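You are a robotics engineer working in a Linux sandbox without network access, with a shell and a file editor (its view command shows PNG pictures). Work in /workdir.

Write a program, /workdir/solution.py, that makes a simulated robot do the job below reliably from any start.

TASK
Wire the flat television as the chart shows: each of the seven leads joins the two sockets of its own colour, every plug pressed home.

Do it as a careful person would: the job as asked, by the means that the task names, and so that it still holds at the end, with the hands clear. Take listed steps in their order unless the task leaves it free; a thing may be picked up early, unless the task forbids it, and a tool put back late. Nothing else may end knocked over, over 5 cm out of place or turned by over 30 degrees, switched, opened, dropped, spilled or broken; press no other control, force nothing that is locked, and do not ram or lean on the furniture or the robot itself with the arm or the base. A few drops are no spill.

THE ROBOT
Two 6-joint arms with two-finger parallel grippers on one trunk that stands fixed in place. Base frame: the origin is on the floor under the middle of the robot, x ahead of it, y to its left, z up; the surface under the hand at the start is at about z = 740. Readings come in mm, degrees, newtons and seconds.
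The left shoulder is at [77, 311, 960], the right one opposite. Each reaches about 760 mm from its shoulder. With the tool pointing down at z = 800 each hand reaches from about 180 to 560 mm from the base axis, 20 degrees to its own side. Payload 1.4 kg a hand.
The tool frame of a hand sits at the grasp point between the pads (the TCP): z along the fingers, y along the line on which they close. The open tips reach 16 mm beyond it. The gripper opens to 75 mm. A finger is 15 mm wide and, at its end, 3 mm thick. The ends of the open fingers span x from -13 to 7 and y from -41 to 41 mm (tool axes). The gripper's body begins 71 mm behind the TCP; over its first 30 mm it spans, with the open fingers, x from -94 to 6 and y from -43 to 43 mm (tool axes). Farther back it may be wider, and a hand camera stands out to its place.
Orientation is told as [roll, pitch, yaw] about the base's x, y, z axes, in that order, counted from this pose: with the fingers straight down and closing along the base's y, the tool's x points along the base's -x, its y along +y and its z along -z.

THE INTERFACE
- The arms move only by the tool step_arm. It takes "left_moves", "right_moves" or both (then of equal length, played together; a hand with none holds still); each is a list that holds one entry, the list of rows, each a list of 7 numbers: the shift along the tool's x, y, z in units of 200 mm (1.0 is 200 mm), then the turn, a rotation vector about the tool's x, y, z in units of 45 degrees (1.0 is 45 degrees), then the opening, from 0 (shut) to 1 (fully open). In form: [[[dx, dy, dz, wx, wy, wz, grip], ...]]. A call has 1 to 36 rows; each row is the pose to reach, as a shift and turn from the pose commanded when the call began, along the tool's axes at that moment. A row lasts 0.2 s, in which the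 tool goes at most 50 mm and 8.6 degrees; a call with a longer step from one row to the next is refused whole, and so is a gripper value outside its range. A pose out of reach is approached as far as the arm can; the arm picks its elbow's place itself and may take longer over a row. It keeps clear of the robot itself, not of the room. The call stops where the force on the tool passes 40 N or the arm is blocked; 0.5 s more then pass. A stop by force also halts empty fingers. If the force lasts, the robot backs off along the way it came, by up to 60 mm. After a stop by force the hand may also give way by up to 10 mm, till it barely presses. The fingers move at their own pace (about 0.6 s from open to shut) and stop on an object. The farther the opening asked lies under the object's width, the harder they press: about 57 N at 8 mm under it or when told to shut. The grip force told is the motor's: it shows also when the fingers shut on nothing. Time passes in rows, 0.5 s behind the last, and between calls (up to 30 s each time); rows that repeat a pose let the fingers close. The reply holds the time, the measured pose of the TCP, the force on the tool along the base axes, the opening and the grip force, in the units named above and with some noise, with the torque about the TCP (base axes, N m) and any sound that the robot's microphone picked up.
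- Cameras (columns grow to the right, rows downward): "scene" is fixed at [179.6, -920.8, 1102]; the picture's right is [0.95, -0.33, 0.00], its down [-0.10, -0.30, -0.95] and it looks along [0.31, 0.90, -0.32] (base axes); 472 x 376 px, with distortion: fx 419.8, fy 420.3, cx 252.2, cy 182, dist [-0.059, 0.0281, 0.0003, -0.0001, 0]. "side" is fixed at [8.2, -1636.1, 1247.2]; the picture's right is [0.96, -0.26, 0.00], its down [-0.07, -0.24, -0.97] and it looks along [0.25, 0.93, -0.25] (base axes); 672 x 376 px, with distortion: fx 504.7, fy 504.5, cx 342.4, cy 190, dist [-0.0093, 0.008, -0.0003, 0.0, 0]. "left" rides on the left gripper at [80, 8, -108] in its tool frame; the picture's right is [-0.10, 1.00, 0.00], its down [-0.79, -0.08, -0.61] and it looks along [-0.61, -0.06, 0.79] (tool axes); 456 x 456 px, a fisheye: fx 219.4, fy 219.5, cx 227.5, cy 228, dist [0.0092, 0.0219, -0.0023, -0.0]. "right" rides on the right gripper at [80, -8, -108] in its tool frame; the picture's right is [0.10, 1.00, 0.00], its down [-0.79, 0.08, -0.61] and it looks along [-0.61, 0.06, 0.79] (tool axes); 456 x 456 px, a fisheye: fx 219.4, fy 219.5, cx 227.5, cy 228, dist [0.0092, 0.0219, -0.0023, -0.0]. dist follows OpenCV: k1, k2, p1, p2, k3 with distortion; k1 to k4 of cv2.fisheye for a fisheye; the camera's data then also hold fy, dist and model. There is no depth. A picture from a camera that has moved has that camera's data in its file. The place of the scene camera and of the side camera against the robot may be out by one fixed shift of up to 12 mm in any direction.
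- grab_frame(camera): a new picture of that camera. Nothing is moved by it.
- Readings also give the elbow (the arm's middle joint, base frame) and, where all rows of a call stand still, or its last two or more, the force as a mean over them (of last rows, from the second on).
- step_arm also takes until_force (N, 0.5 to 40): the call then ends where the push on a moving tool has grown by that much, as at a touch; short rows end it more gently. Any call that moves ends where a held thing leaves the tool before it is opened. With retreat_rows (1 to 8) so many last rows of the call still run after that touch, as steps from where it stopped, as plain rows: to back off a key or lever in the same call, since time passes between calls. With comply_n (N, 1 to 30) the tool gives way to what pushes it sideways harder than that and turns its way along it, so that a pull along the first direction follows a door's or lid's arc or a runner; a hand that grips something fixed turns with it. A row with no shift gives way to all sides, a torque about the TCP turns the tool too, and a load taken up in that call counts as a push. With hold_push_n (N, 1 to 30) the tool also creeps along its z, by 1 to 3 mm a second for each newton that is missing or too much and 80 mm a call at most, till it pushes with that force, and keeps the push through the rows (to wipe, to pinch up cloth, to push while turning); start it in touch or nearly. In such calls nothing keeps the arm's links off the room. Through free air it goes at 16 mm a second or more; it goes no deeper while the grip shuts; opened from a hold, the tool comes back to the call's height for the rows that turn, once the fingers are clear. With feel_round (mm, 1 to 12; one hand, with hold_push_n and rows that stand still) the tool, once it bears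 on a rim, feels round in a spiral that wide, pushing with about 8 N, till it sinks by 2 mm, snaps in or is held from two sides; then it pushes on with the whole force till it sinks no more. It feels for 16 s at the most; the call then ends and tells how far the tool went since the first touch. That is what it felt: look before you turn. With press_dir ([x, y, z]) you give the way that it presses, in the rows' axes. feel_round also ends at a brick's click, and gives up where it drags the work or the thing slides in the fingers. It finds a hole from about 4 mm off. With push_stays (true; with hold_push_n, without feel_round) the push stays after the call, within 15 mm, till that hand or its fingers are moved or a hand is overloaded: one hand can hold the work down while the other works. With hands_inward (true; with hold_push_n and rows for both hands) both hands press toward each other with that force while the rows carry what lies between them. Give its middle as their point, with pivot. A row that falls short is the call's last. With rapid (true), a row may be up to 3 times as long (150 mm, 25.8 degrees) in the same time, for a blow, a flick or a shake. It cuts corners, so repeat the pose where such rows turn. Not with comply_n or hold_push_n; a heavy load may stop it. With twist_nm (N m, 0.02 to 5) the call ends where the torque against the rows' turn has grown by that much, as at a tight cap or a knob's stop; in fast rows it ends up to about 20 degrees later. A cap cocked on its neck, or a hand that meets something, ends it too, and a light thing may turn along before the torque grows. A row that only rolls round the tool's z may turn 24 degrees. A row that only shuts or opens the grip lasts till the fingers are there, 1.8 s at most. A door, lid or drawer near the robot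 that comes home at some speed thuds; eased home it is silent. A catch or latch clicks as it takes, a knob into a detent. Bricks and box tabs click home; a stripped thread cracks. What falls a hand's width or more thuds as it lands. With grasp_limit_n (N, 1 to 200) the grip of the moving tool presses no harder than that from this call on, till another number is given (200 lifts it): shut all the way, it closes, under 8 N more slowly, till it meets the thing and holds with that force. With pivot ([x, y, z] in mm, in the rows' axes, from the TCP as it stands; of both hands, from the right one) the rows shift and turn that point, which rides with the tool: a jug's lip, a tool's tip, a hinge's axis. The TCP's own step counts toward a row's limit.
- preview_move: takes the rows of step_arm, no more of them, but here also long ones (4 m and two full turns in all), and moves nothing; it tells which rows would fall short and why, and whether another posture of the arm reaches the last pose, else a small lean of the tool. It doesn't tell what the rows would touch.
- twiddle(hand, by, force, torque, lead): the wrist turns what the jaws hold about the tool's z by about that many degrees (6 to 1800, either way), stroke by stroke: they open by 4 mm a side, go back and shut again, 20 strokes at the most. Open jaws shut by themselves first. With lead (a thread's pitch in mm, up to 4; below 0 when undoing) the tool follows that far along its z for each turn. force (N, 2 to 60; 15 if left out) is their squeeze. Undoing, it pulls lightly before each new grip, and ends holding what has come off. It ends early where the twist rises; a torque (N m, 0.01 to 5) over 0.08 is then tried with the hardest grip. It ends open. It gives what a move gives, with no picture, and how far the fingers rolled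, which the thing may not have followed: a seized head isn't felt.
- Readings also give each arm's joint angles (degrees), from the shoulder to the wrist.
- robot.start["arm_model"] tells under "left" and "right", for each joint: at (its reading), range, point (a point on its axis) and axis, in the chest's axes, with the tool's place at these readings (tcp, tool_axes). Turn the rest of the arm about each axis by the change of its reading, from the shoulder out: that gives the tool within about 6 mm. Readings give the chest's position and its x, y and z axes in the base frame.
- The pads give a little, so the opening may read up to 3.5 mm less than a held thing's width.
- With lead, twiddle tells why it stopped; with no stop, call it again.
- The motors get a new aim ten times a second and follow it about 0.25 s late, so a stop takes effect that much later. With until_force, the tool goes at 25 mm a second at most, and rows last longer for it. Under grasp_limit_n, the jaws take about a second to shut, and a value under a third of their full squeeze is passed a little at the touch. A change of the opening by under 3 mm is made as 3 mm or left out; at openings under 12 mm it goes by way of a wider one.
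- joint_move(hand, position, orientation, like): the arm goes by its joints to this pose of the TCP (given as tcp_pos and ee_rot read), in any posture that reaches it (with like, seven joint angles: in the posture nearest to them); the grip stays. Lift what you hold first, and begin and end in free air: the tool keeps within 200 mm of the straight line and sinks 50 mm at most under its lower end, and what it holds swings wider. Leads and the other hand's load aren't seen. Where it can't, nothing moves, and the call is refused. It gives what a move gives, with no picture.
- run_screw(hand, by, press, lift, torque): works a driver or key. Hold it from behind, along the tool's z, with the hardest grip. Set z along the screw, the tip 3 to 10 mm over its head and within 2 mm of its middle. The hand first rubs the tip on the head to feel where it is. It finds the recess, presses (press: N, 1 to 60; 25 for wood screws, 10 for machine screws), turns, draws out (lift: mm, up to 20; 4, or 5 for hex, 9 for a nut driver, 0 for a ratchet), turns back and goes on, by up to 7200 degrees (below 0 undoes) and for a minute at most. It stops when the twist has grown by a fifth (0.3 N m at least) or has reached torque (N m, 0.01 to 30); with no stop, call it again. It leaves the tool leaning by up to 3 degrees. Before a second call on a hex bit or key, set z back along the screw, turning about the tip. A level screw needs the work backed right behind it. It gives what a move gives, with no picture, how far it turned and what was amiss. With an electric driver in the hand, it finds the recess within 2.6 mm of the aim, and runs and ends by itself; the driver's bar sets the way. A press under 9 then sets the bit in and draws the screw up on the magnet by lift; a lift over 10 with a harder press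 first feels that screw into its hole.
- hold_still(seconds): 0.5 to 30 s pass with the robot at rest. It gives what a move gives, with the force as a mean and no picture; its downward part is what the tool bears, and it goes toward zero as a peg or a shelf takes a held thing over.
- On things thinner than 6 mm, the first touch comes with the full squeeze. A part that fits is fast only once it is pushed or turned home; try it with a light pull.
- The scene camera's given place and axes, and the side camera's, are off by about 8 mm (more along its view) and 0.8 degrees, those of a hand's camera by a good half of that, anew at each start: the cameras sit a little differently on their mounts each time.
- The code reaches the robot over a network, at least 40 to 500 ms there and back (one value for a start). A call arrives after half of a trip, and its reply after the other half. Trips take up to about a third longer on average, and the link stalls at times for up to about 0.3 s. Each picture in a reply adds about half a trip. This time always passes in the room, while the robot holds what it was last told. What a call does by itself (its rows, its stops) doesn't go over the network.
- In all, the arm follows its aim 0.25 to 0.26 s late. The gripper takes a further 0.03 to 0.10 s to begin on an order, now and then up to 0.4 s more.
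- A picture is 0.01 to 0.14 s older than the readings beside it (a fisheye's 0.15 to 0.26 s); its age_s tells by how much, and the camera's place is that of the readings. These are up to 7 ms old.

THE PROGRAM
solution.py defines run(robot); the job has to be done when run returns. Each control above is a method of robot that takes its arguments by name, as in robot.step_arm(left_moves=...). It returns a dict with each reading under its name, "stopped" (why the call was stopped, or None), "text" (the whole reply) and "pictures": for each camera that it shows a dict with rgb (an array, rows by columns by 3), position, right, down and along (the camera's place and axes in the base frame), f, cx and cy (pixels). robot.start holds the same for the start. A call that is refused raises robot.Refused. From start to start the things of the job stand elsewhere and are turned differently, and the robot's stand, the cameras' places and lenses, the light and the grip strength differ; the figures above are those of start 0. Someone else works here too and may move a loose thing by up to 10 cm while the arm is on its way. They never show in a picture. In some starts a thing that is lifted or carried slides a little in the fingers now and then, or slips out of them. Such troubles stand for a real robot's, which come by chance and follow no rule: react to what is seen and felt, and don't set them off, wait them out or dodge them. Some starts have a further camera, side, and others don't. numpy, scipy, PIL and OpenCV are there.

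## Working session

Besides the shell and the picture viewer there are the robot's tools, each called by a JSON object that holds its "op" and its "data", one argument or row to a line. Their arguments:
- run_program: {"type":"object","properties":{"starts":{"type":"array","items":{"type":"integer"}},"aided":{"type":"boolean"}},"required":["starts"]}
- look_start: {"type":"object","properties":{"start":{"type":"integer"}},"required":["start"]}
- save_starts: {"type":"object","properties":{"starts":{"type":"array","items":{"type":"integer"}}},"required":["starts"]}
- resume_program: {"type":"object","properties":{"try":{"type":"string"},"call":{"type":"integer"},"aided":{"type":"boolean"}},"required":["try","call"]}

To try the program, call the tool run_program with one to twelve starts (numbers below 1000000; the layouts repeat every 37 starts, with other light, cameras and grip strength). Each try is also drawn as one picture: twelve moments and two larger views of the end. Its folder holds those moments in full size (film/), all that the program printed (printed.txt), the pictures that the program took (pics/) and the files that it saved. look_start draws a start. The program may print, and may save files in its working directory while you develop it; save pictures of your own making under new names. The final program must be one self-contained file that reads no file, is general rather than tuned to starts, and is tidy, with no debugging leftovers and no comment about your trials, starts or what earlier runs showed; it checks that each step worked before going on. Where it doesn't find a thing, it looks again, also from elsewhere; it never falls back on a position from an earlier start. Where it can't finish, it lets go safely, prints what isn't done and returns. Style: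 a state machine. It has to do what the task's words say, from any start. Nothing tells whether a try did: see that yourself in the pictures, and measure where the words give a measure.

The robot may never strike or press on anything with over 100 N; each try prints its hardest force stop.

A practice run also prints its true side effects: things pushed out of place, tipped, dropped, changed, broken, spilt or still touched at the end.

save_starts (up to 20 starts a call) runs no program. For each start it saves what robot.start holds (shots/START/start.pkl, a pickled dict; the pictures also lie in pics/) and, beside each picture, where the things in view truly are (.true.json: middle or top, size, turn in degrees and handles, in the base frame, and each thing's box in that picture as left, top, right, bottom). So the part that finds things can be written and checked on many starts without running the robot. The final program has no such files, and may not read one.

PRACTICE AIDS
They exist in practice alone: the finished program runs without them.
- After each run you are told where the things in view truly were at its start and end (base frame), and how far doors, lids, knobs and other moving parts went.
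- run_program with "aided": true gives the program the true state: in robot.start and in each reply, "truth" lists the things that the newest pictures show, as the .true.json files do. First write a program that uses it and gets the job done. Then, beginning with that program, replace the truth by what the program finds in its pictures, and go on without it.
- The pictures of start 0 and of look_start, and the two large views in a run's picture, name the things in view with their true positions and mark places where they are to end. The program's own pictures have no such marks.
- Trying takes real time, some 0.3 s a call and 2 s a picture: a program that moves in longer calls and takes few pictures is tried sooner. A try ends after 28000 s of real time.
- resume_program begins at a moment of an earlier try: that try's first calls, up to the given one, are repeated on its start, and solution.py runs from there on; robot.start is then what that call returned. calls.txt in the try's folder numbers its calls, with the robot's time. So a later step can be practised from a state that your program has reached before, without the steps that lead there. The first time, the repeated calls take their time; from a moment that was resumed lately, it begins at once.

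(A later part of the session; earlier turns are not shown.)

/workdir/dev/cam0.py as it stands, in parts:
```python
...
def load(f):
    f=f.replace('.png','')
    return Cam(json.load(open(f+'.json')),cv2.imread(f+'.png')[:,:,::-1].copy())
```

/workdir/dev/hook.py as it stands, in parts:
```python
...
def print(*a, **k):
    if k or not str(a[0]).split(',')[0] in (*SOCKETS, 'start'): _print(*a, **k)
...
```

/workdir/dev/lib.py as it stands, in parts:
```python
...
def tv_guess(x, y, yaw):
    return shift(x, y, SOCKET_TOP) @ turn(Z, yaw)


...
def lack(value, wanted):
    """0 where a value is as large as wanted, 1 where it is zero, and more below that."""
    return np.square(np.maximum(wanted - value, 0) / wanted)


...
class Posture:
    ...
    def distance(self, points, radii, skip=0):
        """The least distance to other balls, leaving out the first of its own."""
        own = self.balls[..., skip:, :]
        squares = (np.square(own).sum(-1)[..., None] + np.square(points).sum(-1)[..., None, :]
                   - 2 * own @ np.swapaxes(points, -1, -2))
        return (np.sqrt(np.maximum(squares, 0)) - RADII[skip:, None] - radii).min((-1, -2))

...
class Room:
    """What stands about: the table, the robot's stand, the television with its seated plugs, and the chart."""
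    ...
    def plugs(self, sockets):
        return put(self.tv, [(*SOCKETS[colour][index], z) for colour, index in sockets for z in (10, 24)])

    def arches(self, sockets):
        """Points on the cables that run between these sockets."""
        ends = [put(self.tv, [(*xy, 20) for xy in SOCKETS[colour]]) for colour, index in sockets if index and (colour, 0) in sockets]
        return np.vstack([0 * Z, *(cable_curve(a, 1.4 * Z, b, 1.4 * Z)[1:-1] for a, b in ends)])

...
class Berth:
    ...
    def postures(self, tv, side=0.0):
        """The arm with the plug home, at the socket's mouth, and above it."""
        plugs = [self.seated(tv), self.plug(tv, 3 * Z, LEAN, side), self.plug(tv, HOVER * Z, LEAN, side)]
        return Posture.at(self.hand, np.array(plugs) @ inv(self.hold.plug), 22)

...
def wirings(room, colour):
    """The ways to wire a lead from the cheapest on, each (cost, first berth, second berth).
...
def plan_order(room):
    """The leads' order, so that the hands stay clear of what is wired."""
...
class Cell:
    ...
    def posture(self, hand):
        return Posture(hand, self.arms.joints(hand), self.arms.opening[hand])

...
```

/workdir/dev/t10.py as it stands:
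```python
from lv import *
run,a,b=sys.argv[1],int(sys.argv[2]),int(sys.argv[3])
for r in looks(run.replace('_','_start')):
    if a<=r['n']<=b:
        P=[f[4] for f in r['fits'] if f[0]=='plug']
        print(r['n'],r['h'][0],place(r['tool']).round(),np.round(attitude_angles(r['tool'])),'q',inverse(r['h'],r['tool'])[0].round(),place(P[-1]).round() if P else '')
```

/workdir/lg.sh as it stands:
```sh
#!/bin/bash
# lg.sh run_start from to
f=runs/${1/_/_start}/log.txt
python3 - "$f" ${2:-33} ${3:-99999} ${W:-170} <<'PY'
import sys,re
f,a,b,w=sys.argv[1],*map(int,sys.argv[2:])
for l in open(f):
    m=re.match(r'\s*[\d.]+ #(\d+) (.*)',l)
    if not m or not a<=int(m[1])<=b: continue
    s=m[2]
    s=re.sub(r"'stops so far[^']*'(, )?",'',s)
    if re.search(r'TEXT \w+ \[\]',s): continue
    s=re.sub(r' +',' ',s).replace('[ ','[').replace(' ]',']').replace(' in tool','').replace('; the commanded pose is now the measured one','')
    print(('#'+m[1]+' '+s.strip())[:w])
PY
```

View /workdir/v/a.png

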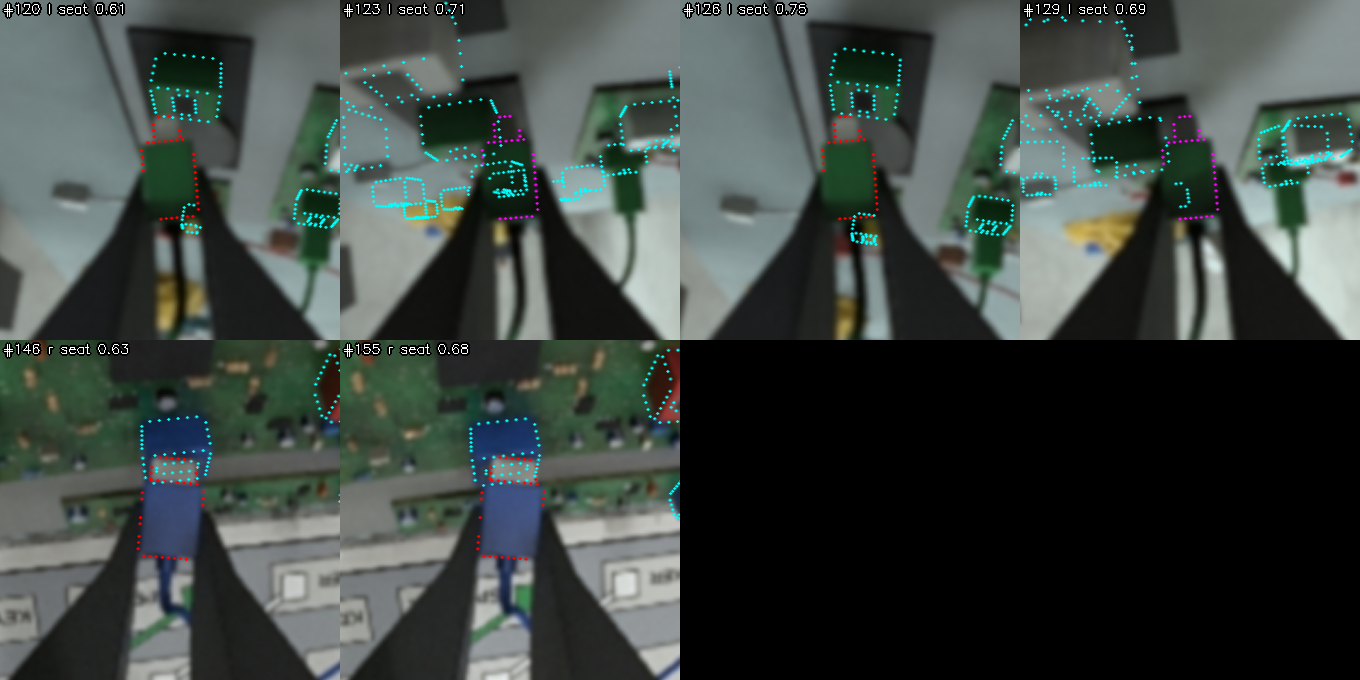

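```bash
cd /workdir; W=150 ./lg.sh 026_6 84 205 | grep "tip\|ENTER\|TEXT\|SEAT" | cut -c1-100 | awk '/ENTER/{print p2; print p1; print} {p2=p1; p1=$0}' | head -40; echo;  W=130 ./lg.sh 026_8 126 160 | grep -v "plug " | head -24
```

```text
#91 tip [-5.2 -4.5 7.9] h 5.3 rot [-12.3 13.9 -0.1]
#94 tip [12. 33.1 -14.7] h -12.5 rot [4.8 -1. 0.9]
#94 ENTER [-5. -2.6 0.5] (14.0, 12.0) False
#97 tip [-8.6 -2.5 9.4] h 4.3 rot [-11.3 17.6 1.6]
#100 tip [13.1 34.4 -14.5] h -12.1 rot [5.2 -0.9 1.9]
#100 ENTER [-7. -2.2 0.5] (17.0, 12.0) False
#105 tip [-2.6 2.4 7.5] h 6.1 rot [12.3 16.9 -1.4]
#108 tip [2.9 0.3 -3.2] h -2.7 rot [1.1 -1.1 -0.1]
#108 ENTER [-3. 2.6 0.5] (17.0, -12.0) True
#120 tip [-5.9 -3.4 8.4] h 5.8 rot [-12.7 13.9 0.8]
#123 tip [2.9 12.3 -7.7] h -7.1 rot [2.3 0.7 0.3]
#123 ENTER [-5. -2.6 0.5] (14.0, 12.0) False
#126 tip [-4.9 -2.9 9.7] h 7.2 rot [-12.1 16.4 1.1]
#129 tip [-0.8 16.3 -11.2] h -11.4 rot [3.2 1.6 2.2]
#129 ENTER [-7. -2.2 0.5] (17.0, 12.0) False
#134 tip [-2.9 2.3 7.6] h 5.9 rot [11.8 16.9 -2.]
#137 tip [-3.8 -19.4 -11.9] h -12.8 rot [-1.8 2. -3.4]
#137 ENTER [-3. 2.6 0.5] (17.0, -12.0) False
#140 tip [-8. -1.3 8.2] h 3.6 rot [-11. 19.2 3.6]
#143 tip [1.3 16.2 -11.6] h -11.3 rot [3.7 1.9 0.2]
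#143 ENTER [-9. -2.6 0.5] (19.0, 12.0) False
#146 tip [-4.4 -3.8 8.7] h 6.3 rot [-12.2 18.1 2.6]
#149 tip [-2.5 16.2 -10.6] h -11.2 rot [3.2 2. 2.1]
#149 ENTER [-5. -3.5 0.5] (19.0, 12.0) False
#154 tip [-0.6 1. 6.5] h 6.2 rot [11.3 14. -1.6]
#157 tip [-5.6 -22.3 -15.3] h -16.7 rot [-3. 2.3 -3.2]
#157 ENTER [-1. 2.6 0.5] (14.0, -12.0) False
#165 tip [-5.6 -2.4 9.6] h 7.0 rot [-10.6 14. 1.5]
#168 tip [-1.3 16. -10.9] h -11.2 rot [2. 1. 2.]
#168 ENTER [-5. -2.6 0.5] (14.0, 12.0) False
#171 tip [-4.7 -3.1 8.2] h 5.8 rot [-11.4 16.9 2.1]
#174 tip [-1.1 16. -10.1] h -10.4 rot [2.6 1.6 1.1]
#174 ENTER [-7. -2.2 0.5] (17.0, 12.0) False
#177 tip [-2.3 0.8 9.1] h 7.8 rot [11.1 17.2 -0.2]
#180 tip [-2.6 -19.5 -11.7] h -12.3 rot [-1.5 2.1 -4.7]
#180 ENTER [-3. 2.6 0.5] (17.0, -12.0) False
#185 tip [-8.1 -0.9 8.2] h 3.6 rot [-11.7 18.8 1.1]
#188 tip [0.1 15.9 -11.3] h -11.3 rot [2.9 1.1 1.6]
#188 ENTER [-9. -2.6 0.5] (19.0, 12.0) False
#191 tip [-6.5 -3.4 9.7] h 5.9 rot [-12. 19.6 1.8]

#127 tip [-8.1 -1. 3.2] h -0.1 rot [-11.8 10.3 -1.9] true [-13.7 0.2 2.8] -4.0 20
#129 tip [-7.2 -2.7 8.2] h 5.2 rot [-11.5 10.3 0.8] true [-12.5 -2.4 8.] -1.0 20
#131 TEXT step_arm ['stopped in row 22 (left hand): the arm was blocked']
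#131 push [1.8 4.1 -13.] F [-1.5 0. 2.7]
#132 tip [-1.1 -0.1 -1.1] h -1.4 rot [-1.6 0.1 0.1] true [-6.2 0.4 -1.9] 0.0 6
#132 ENTER [-6. -4. 0.5] (10.0, 12.0) True
#133 TEXT step_arm ['heard: snap', 'stopped in row 10 (left hand): the arm was blocked']
#133 push [-0. -0. -22.] F [0.3 -0.2 1.4]
#134 push [-0. -0. -1.] F [-8.3 4.7 3.2]
#134 PRESS True
#134 RELEASE blue left ('left', ('blue', 1), 0, False) {'right': (0, 53), 'left': (0, 54)}
#135 grip left 26 gap 25.7 z [618.5 85.2 805.7]
#137 SEAT blue right ('right', ('blue', 0), 0, False) {'right': (0, 53)}
#140 tip [-7. -27.2 39.6] h 36.3 rot [7.6 14.2 0.6] true [-6.9 -26.6 40.5] 2.0 17
#142 tip [-13.6 -26.1 -5.6] h -12.8 rot [8.5 17.3 -5.3] true [-15.6 -24.6 -5.4] -2.0 20
#144 tip [-10. -9.1 2.8] h -2.2 rot [10.2 16.8 -1.9] true [-12.3 -7.7 3.8] 1.0 20
#146 tip [-12. -2.1 3.7] h -2.4 rot [11.3 16.9 -1.2] true [-14.5 -0.5 4.] 2.0 21
#148 tip [-12.9 -1.2 3.6] h -3.0 rot [10.7 16.8 -2.4] true [-15.4 0.6 3.9] 1.0 20
#150 tip [-12.6 -0.8 3.7] h -2.8 rot [11.1 17.1 -2.2] true [-14.5 0.6 4.2] 2.0 21
#153 tip [-13. -0.6 3.6] h -2.9 rot [10.9 16.7 -2.2] true [-15.2 0.3 4.1] 2.0 20
#155 tip [-12.7 0.9 3.7] h -2.7 rot [11.7 16.8 -1.7] true [-15.3 2.4 4.2] 2.0 21
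#157 tip [-13.1 2.1 3.6] h -2.8 rot [11.5 16.4 -1.3] true [-15.4 3.2 4.] 2.0 21
#159 tip [-12.9 1.5 3.7] h -2.7 rot [12.2 16.5 -1.] true [-15.1 2.6 4.3] 2.0 21
```

```bash
cd /workdir; cat > solution.py <<'E'
import numpy as np
def run(robot):
    def show(tag, r):
        odd=[l for l in r['text'].split('\n') if 'reach' in l or 'stopped' in l]
        print(tag, 'L', r['left_tcp_pos'], r['left_ee_rot'], 'R', r['right_tcp_pos'], [o[:230] for o in odd])
    def home(h, s): return robot.joint_move(hand=h, position=[300, 430*s, 1000], orientation=[0, 0, 0])
    def up(z): return [0, 0, -z/200, 0, 0, 0, 1]
    home('right', -1); show('home', home('left', 1))
    show('mid oor', robot.step_arm(left_moves=[[up(z) for z in (40, 80, 120, 160, 120, 80, 40, 0, 0)]]))
    show('null', robot.step_arm(left_moves=[[up(0)]*2]))
    show('end oor', robot.step_arm(left_moves=[[up(z) for z in (40, 80, 120, 160, 200, 200)]]))
    show('null', robot.step_arm(left_moves=[[up(0)]*2]))
    show('back', robot.step_arm(left_moves=[[up(-z) for z in (40, 80, 120, 160, 200, 200)]]))
    show('home', home('left', 1))
    for k in range(3):
        show('stop', robot.step_arm(left_moves=[[up(z) for z in (10, 20, 30)]], until_force=0.5))
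        show('rnull', robot.step_arm(right_moves=[[up(0)]*2]))
    r = robot.hold_still(seconds=0.5)
    show('same', robot.joint_move(hand='left', position=r['left_tcp_pos'], orientation=r['left_ee_rot'], like=r['left_joint angles']))
E
```

```text
(no output)
```

{"op": "run_program", "data": {
  "starts": [6],
  "aided": true
}}

```text
start 6: the program ran to its end; ended at 20 s after 16 calls; force stops 0; side effects: none; picture: runs/027_start6/film.png
truly, at the start (base frame, mm): brown lead middle [479.0, -205.0, 745.0]; brown plug middle [389.0, -269.0, 748.0], turned -52.0 degrees; brown plug middle [572.0, -145.0, 748.0], turned -60.0 degrees; orange lead middle [313.0, 423.0, 745.0]; orange plug middle [201.0, 378.0, 748.0], turned -68.0 degrees; orange plug middle [425.0, 468.0, 748.0], turned -68.0 degrees; red lead middle [418.0, -351.0, 744.0]; red plug middle [300.0, -302.0, 748.0], turned -112.0 degrees; red plug middle [536.0, -399.0, 748.0], turned -112.0 degrees; blue lead middle [352.0, 309.0, 744.0]; blue plug middle [231.0, 300.0, 748.0], turned -86.0 degrees; blue plug middle [474.0, 318.0, 748.0], turned -86.0 degrees; yellow lead middle [424.0, 355.0, 744.0]; yellow plug middle [298.0, 335.0, 748.0], turned -81.0 degrees; yellow plug middle [551.0, 376.0, 748.0], turned -81.0 degrees; white lead middle [345.0, -244.0, 743.0]
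truly, at the end (base frame, mm): brown lead middle [479.0, -205.0, 745.0]; brown plug middle [389.0, -269.0, 748.0], turned -52.0 degrees; brown plug middle [572.0, -145.0, 748.0], turned -60.0 degrees; orange lead middle [313.0, 423.0, 745.0]; orange plug middle [201.0, 378.0, 748.0], turned -68.0 degrees; orange plug middle [425.0, 468.0, 748.0], turned -68.0 degrees; red lead middle [418.0, -351.0, 744.0]; red plug middle [300.0, -302.0, 748.0], turned -112.0 degrees; red plug middle [536.0, -399.0, 748.0], turned -112.0 degrees; blue lead middle [352.0, 309.0, 744.0]; blue plug middle [231.0, 300.0, 748.0], turned -86.0 degrees; blue plug middle [474.0, 318.0, 748.0], turned -86.0 degrees; yellow lead middle [424.0, 355.0, 744.0]; yellow plug middle [298.0, 335.0, 748.0], turned -81.0 degrees; yellow plug middle [551.0, 376.0, 748.0], turned -81.0 degrees; white lead middle [345.0, -244.0, 743.0]
home L [303.9, 428.4, 998.5] [0.1, 0.4, 3.0] R [299.3, -429.2, 992.7] []
mid oor L [304.4, 431.2, 1024.2] [0.5, -0.5, 0.5] R [299.3, -429.4, 992.8] ['left hand out of reach, approached as far as the arm can: row 1 (row 1: joint 4 at its end (1 is at the shoulder); short by 10.0 mm and 0.0 degrees)']
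null L [299.1, 428.8, 1025.5] [-0.1, 0.8, 0.4] R [299.4, -429.4, 992.9] []
end oor L [299.2, 428.8, 1025.5] [-0.1, 0.7, 0.4] R [299.5, -429.4, 993.0] ['left hand out of reach, approached as far as the arm can: row 1 (row 1: joint 4 at its end (1 is at the shoulder); short by 39.0 mm and 0.0 degrees)']
null L [298.8, 428.9, 1025.7] [-0.1, 0.8, 0.5] R [299.5, -429.5, 993.1] []
back L [300.4, 430.4, 836.2] [0.3, -0.1, 0.4] R [299.8, -429.6, 993.3] []
home L [316.0, 437.4, 997.3] [2.2, -4.3, 0.3] R [299.9, -429.7, 993.4] []
stop L [299.7, 429.8, 999.7] [0.5, -0.4, 0.3] R [300.3, -429.7, 993.2] ["stopped in row 1 (left hand): the force on the tool changed by as much as was asked; the commanded pose now lies on the row's line, as far along as the tool got"]
rnull L [299.5, 429.9, 999.7] [0.4, -0.4, 0.3] R [300.3, -429.7, 993.2] []
stop L [300.0, 429.7, 1003.5] [0.5, -0.5, 0.2] R [300.3, -429.6, 993.2] ["stopped in row 2 (left hand): the force on the tool changed by as much as was asked; the commanded pose now lies on the row's line, as far along as the tool got"]
rnull L [299.8, 430.0, 1003.5] [0.5, -0.5, 0.3] R [300.3, -429.7, 993.2] []
stop L [299.8, 429.8, 1003.6] [0.5, -0.5, 0.2] R [300.3, -429.7, 993.2] ["stopped in row 1 (left hand): the force on the tool changed by as much as was asked; the commanded pose now lies on the row's line, as far along as the tool got"]
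rnull L [299.6, 429.8, 1003.6] [0.4, -0.4, 0.3] R [300.3, -429.7, 993.1] []
same L [299.9, 429.9, 1003.7] [0.5, -0.5, 0.3] R [300.3, -429.7, 993.1] []
```

```bash
cd /workdir; grep -h "out of reach," runs/026_start8/log.txt | cut -c1-150; W=120 ./lg.sh 026_14 253 290 | grep -v "plug \|push\|tv " | head -24; R=228 S=340 RAW=1 N=4 python dev/lv.py 026_14:256,271,282,288; python dev/t10.py 026_14 256 271
```

```text
 235.9 #111    TEXT step_arm ['left hand out of reach, approached as far as the arm can: row 3 (row 3: the arm is stretched; short by 8.0 mm and 3.0 d
 418.6 #207    TEXT step_arm ['left hand out of reach, approached as far as the arm can: row 1 (row 1: joint 4 at its end (1 is at the shoulder); shor
 555.7 #282    TEXT step_arm ['right hand out of reach, approached as far as the arm can: row 20 (row 20: joint 4 at its end (1 is at the shoulder); s
 584.6 #295    TEXT step_arm ["left hand out of reach, approached as far as the arm can: row 8 (row 8: the arm can't take that pose from this posture;
 588.5 #298    TEXT step_arm ['right hand out of reach, approached as far as the arm can: row 6 (row 6: joint 4 at its end (1 is at the shoulder); sho
#253 SEAT white right ('right', ('white', 1), 90, False) {'left': (0, 52), 'right': (0, 53)}
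#253 slack left [349. 154. 912.] [-75. 60. 2.]
#256 tip [-2.7 -0.4 49.6] h 48.3 rot [-9.7 14.4 1.5]
#258 tip [-3.1 -3.5 13.4] h 11.9 rot [-14.1 13.4 0.3]
#260 tip [-5.7 -2.1 8.7] h 6.0 rot [-11.8 13.9 1.7]
#263 tip [1.2 0.1 -0.8] h -0.5 rot [-0.8 0.4 2.4]
#263 ENTER [-5. -2.6 0.5] (14.0, 12.0) True
#264 TEXT step_arm ['heard: snap']
#265 PRESS True
#265 RELEASE white right ('right', ('white', 1), 90, False) {'left': (0, 52), 'right': (0, 53)}
#266 grip right 26 gap 26.1 z [354.4 36.1 797.3]
#268 SEAT white left ('left', ('white', 0), -90, False) {'left': (0, 52)}
#269 TEXT step_arm ['heard: pop']
#271 tip [-9.9 4. 42.7] h 37.8 rot [-13.9 14.4 2.2]
#273 tip [-3.5 0. 9.6] h 7.9 rot [-11.9 14.1 2.]
#275 tip [-5.6 -1.1 6.9] h 4.3 rot [-10.2 13.6 0.9]
#278 RECOVER white left {'left': (0, 40)}
#280 SEAT white left ('left', ('white', 0), -90, False) {'left': (0, 40)}
#283 RECOVER white left {'left': (0, 32)}
#284 LAY_DOWN white None {'left': (0, 32)}
#285 grip left 26 gap 25.9 z [305.2 153.4 865.3]
#286 INSPECT None None {}
256 r [352.  38. 853.] [ 83.  40. -18.] q [ 45.  23. 112.  11.  67. -49.] [354.  45. 843.]
258 r [353.  37. 817.] [ 80.  41. -21.] q [ 45.  27. 117.   1.  68. -50.] [355.  44. 806.]
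260 r [353.  35. 812.] [ 84.  40. -18.] q [ 44.  28. 116.   4.  66. -51.] [354.  41. 802.]
263 r [352.  37. 801.] [95. 52. -0.] q [ 38.  33. 117.  -5.  48. -44.] [351.  45. 793.]
271 l [302. 137. 850.] [-98.  38. -18.] q [ 20.   9. 129.  33.  53. -57.] [301. 127. 836.]
```

View /workdir/v/a.png

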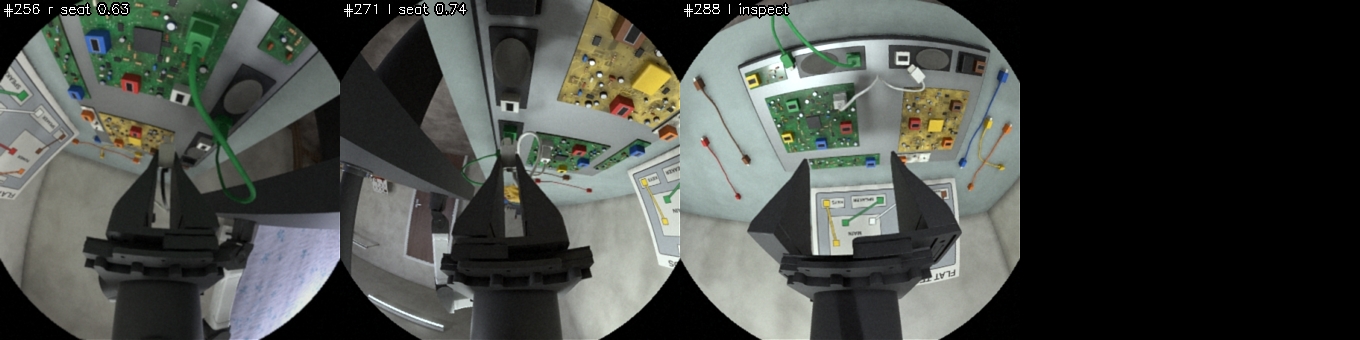

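```bash
cd /workdir/dev; cat > tr.py <<'E'
from u import *
import lib
T=pickle.load(open('tvs.pkl','rb'))
care=float(sys.argv[1])
def tangle(self, posture, sockets, skip=0, _=None):
    if not sockets: return 0
    return (3 * lack(posture.distance(self.plugs(sockets), 10, skip), 12) + care * np.minimum(lack(posture.distance(self.arches(sockets), 3), 28), 3))
Room.tangle=tangle
def nm(b): return f'{b.hand[0]}{b.index}{"w" if b.hold.wide else "+-"[b.yaw<0]}{"s"*b.steep}'
for k in T:
    r=Room(); r.tv=tv_guess(*T[k]); out=f'{k}:'; same=0
    for col in plan_order(r):
        cost,a,b=wirings(r,col)[0]
        d=min(x.postures(r.tv).distance(r.arches(r.seated),3).min() for x in (a,b))
        out+=f' {col[:2]} {nm(a)}{nm(b)}'+(f'({d:.0f})' if d<20 else ''); same+=a.hand==b.hand; r.seated|={a.key,b.key}
    print(out,'same',same)
E
python tr.py 1.2
```

```text
0: bl l1wr0+ gr r1+l0- ye r1+r0+ or l1wl0w wh l1-l0-(8) br r0+l1-(17) re l0-r1w(19) same 3
1: wh r1+l0- re r0+l1- gr r0+r1+(6) bl r0+l1- ye r1+r0+ or l1-l0- br l0-l1-s same 4
2: gr r1+l0- wh l1-l0-(8) re r0+l1-(20) bl r0+l1- ye r1+r0+ or l1-l0- br l0-l1- same 4
3: gr r1+l0- wh l1-l0-(8) re r0+l1-(20) bl r0+l1- or l1-l0- br l0-l1-s ye r1+r0+ same 4
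4: bl l1wr0+ gr r1+l0- or l1wl0- wh l1-l0-(8) ye r1+r0+ br r0+l1-(17) re l0-r1w(19) same 3
5: gr r1+l0- wh l1-l0-(8) re r0+l1-(20) bl r0+l1- ye r1+r0+ or l1-l0- br l0-l1-s same 4
6: re r0+l1- br l0-r1+ wh r0+r1+ bl r0+l1- or l1-l0- gr r0+r1+(6) ye r1+r0+ same 4
7: gr r1+l0- wh l1-l0-(8) re r0+l1-(20) bl r0+l1- ye r1+r0+ or l1-l0- br l0-l1-s same 4
8: bl l1wr0w or l1wl0w re l1wr0w wh r1+l0- gr r0+l1w(6) br l0-l1- ye r1+l0w same 2
9: bl l1wr0+ or l1wl0w re l1wr0w wh r1+l0- gr l1wr0w(11) ye r1+r0+ br l0-l1-s same 3
10: bl l1wr0+ or l1wl0- re l1wr0w wh r1+l0- gr r0+r1+(6) ye r1+r0+ br l0-l1- same 4
11: bl r1wr0+ or l1wl0w re l1wr0w wh r1+l0- gr r0+l1w(6) ye r1+r0+ br l0-l1- same 4
12: bl l1wr0w re r0wl1- wh r1+l0- gr r0+l1w(6) ye r1+l0w or l1-l0- br l0-l1- same 2
13: gr r1+l0- wh l1-l0-(8) re r0+l1-(20) bl r0+l1- ye r1+r0+ or l1-l0- br l0-sl1-s same 4
14: gr r1+l0- wh l1-l0-(8) re r0+l1-(20) bl r0+l1- ye r1+r0+ or l1-l0- br l0-l1-s same 4
15: bl l1wr0+ or l1wl0- re l1wr0w wh r1+l0- gr r0+l1w(6) ye r1+r0+ br l0-l1- same 3
16: gr r1+l0- wh l1-l0-(8) re r0+l1-(20) bl r0+l1- ye r1+r0+ or l1-l0- br l0-l1- same 4
17: bl l1wr0+ gr r1+l0- or l1wl0- wh l1-l0-(8) ye r1+r0+ br r0+l1-(17) re l0-r1w(19) same 3
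18: re r0+l1- br l0-sl1+s wh r0+r1+ gr r0+r1+(6) bl r0+l1- ye r1+r0+ or l1-l0-s same 5
19: gr r1+l0- wh l1-l0-(8) or l1-l0- ye l1-r0+ bl r1+l0- br r0+l1-(17) re l0-r1w(19) same 2
```

```bash
cd /workdir && wc -l src/*.py && cat src/a_base.py
```

```text
   142 src/a_base.py
   603 src/b_see.py
   326 src/c_plan.py
   139 src/d_move.py
   183 src/e_cell.py
   556 src/f_job.py
     4 src/z_run.py
  1953 total
"""Wire the flat television: seven leads, each between the two sockets of its colour.

One hand (the helper) lifts a lead by its cable.  The other (the inserter) takes the
hanging plug and seats it, then takes the second plug from the helper and seats that.
Lengths are in mm, angles in degrees, forces in N; poses are 4x4 matrices.
"""
from collections import Counter
from functools import cached_property
from itertools import product

import cv2
import numpy as np
from scipy import ndimage
from scipy.optimize import least_squares
from scipy.spatial.transform import Rotation

HANDS = ("left", "right")
OTHER = {"left": "right", "right": "left"}
SIDE = {"left": 1, "right": -1}
X, Y, Z = np.eye(3)
TABLE_Z = 740.0


# ---------------------------------------------------------------- geometry

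def norm(v):
    return np.linalg.norm(v, axis=-1)


def unit(v):
    return v / np.maximum(norm(v), 1e-9)[..., None]


def frame(rot=np.eye(3), at=(0, 0, 0)):
    rot, at = np.asarray(rot, float), np.asarray(at, float)
    pose = np.zeros(np.broadcast_shapes(rot.shape[:-2], at.shape[:-1]) + (4, 4))
    pose[..., :3, :3], pose[..., :3, 3], pose[..., 3, 3] = rot, at, 1
    return pose


def shift(*by):
    return frame(at=by[0] if len(by) == 1 else np.stack(np.broadcast_arrays(*by), -1))


def turn(axis, angle=1.0):
    """A turn about the axis by angle times the axis's length."""
    vec = np.asarray(axis, float) * np.asarray(angle, float)[..., None]
    rot = Rotation.from_rotvec(vec.reshape(-1, 3), degrees=True).as_matrix()
    return frame(rot.reshape(vec.shape[:-1] + (3, 3)))


def inv(pose):
    rot = np.swapaxes(pose[..., :3, :3], -1, -2)
    return frame(rot, -(rot @ pose[..., :3, 3:])[..., 0])


def place(pose):
    return pose[..., :3, 3]


def put(pose, points):
    """Points (n, 3) carried by one pose or by a stack of poses."""
    return np.asarray(points, float) @ np.swapaxes(pose[..., :3, :3], -1, -2) + pose[..., None, :3, 3]


def twist(x):
    """The pose of a six-vector: a shift, then a rotation vector."""
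    x = np.asarray(x, float)
    return shift(x[..., :3]) @ turn(x[..., 3:])


def untwist(pose):
    return np.r_[place(pose), Rotation.from_matrix(pose[:3, :3]).as_rotvec(degrees=True)]


def heading(vector):
    return np.degrees(np.arctan2(vector[..., 1], vector[..., 0]))


DOWN = turn(Y, 180)


def attitude(yaw, pitch, roll=0.0):
    """The tool turned from fingers-down; a positive pitch lowers its camera."""
    return turn(Z, yaw) @ turn(Y, -np.asarray(pitch)) @ DOWN @ turn(Z, roll)


def attitude_angles(tool):
    yaw, tilt, roll = Rotation.from_matrix(tool[:3, :3]).as_euler("ZYZ", degrees=True)
    return yaw, 180 - tilt, roll


# ---------------------------------------------------------------- the arms

JOINT_LOW = np.array([-148.0, -88, 16, -88, 2, -118])
JOINT_HIGH = np.array([173.0, 118, 175, 88, 178, 118])
UPPER_ARM, FOREARM, ELBOW_OFFSET = 264.0, 252.24, 13.76


def joint_frames(hand, q):
    """Each joint's frame and axis, and the tool's pose, at these joint angles."""
    s = -SIDE[hand]
    q = np.asarray(q, float) - [0, 0, 90, 0, 90, 0]
    links = (((60, -300 * s, 960), s * Z), ((20, 0, 0), Y), ((0, 0, 264), Y),
             ((245, 0, 60), Y), ((74, 0, 0), -s * Z), ((0, 0, 0), s * X))
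    pose, joints = np.eye(4), []
    for i, (offset, axis) in enumerate(links):
        pose = pose @ shift(offset) @ turn(axis, q[..., i])
        joints.append((place(pose), pose[..., :3, :3] @ axis))
    return joints, pose @ shift(166.3, 0, -44) @ turn(Y, 90)


def forward(hand, q):
    return joint_frames(hand, q)[1]


def inverse(hand, pose):
    """Joint angles for tool poses, and their margin to the nearest limit (below 0: out of reach)."""
    s = -SIDE[hand]
    wrist = put(pose, [[-44, 0, -166.3]])[..., 0, :] - [60, -300 * s, 960]
    azimuth = heading(wrist)
    local = turn(Z, -azimuth) @ pose
    swing = np.degrees(np.arcsin(np.clip(local[..., 1, 2], -1, 1)))
    dip = np.arctan2(-local[..., 2, 2], local[..., 0, 2])
    out = norm(wrist[..., :2]) - 20 - 74 * np.cos(dip)
    up = wrist[..., 2] + 74 * np.sin(dip)
    k = (out ** 2 + up ** 2 - UPPER_ARM ** 2 - FOREARM ** 2) / (2 * UPPER_ARM * FOREARM)
    bend = np.arccos(np.clip(k, -1, 1))
    shoulder = np.degrees(np.arctan2(out, up) - np.arctan2(FOREARM * np.sin(bend), UPPER_ARM + FOREARM * np.cos(bend)))
    elbow = np.degrees(bend) + ELBOW_OFFSET
    rest = turn(Z, -swing) @ turn(Y, -np.degrees(dip)) @ local
    roll = np.degrees(np.arctan2(rest[..., 2, 1], rest[..., 1, 1]))
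    q = np.stack([s * azimuth, shoulder, elbow, np.degrees(dip) - shoulder - elbow + 90, 90 - s * swing, s * roll], -1)
    margin = np.minimum(q - JOINT_LOW, JOINT_HIGH - q).min(-1)
    return q, margin - 100 * np.maximum(np.abs(k) - 1, 0)


def jacobian(hand, q, point):
    """Speed of a point on the tool (m) and the tool's turn, for each radian of each joint."""
    return np.array([np.r_[np.cross(axis, point - at) / 1000, axis] for at, axis in joint_frames(hand, q)[0]]).T
```

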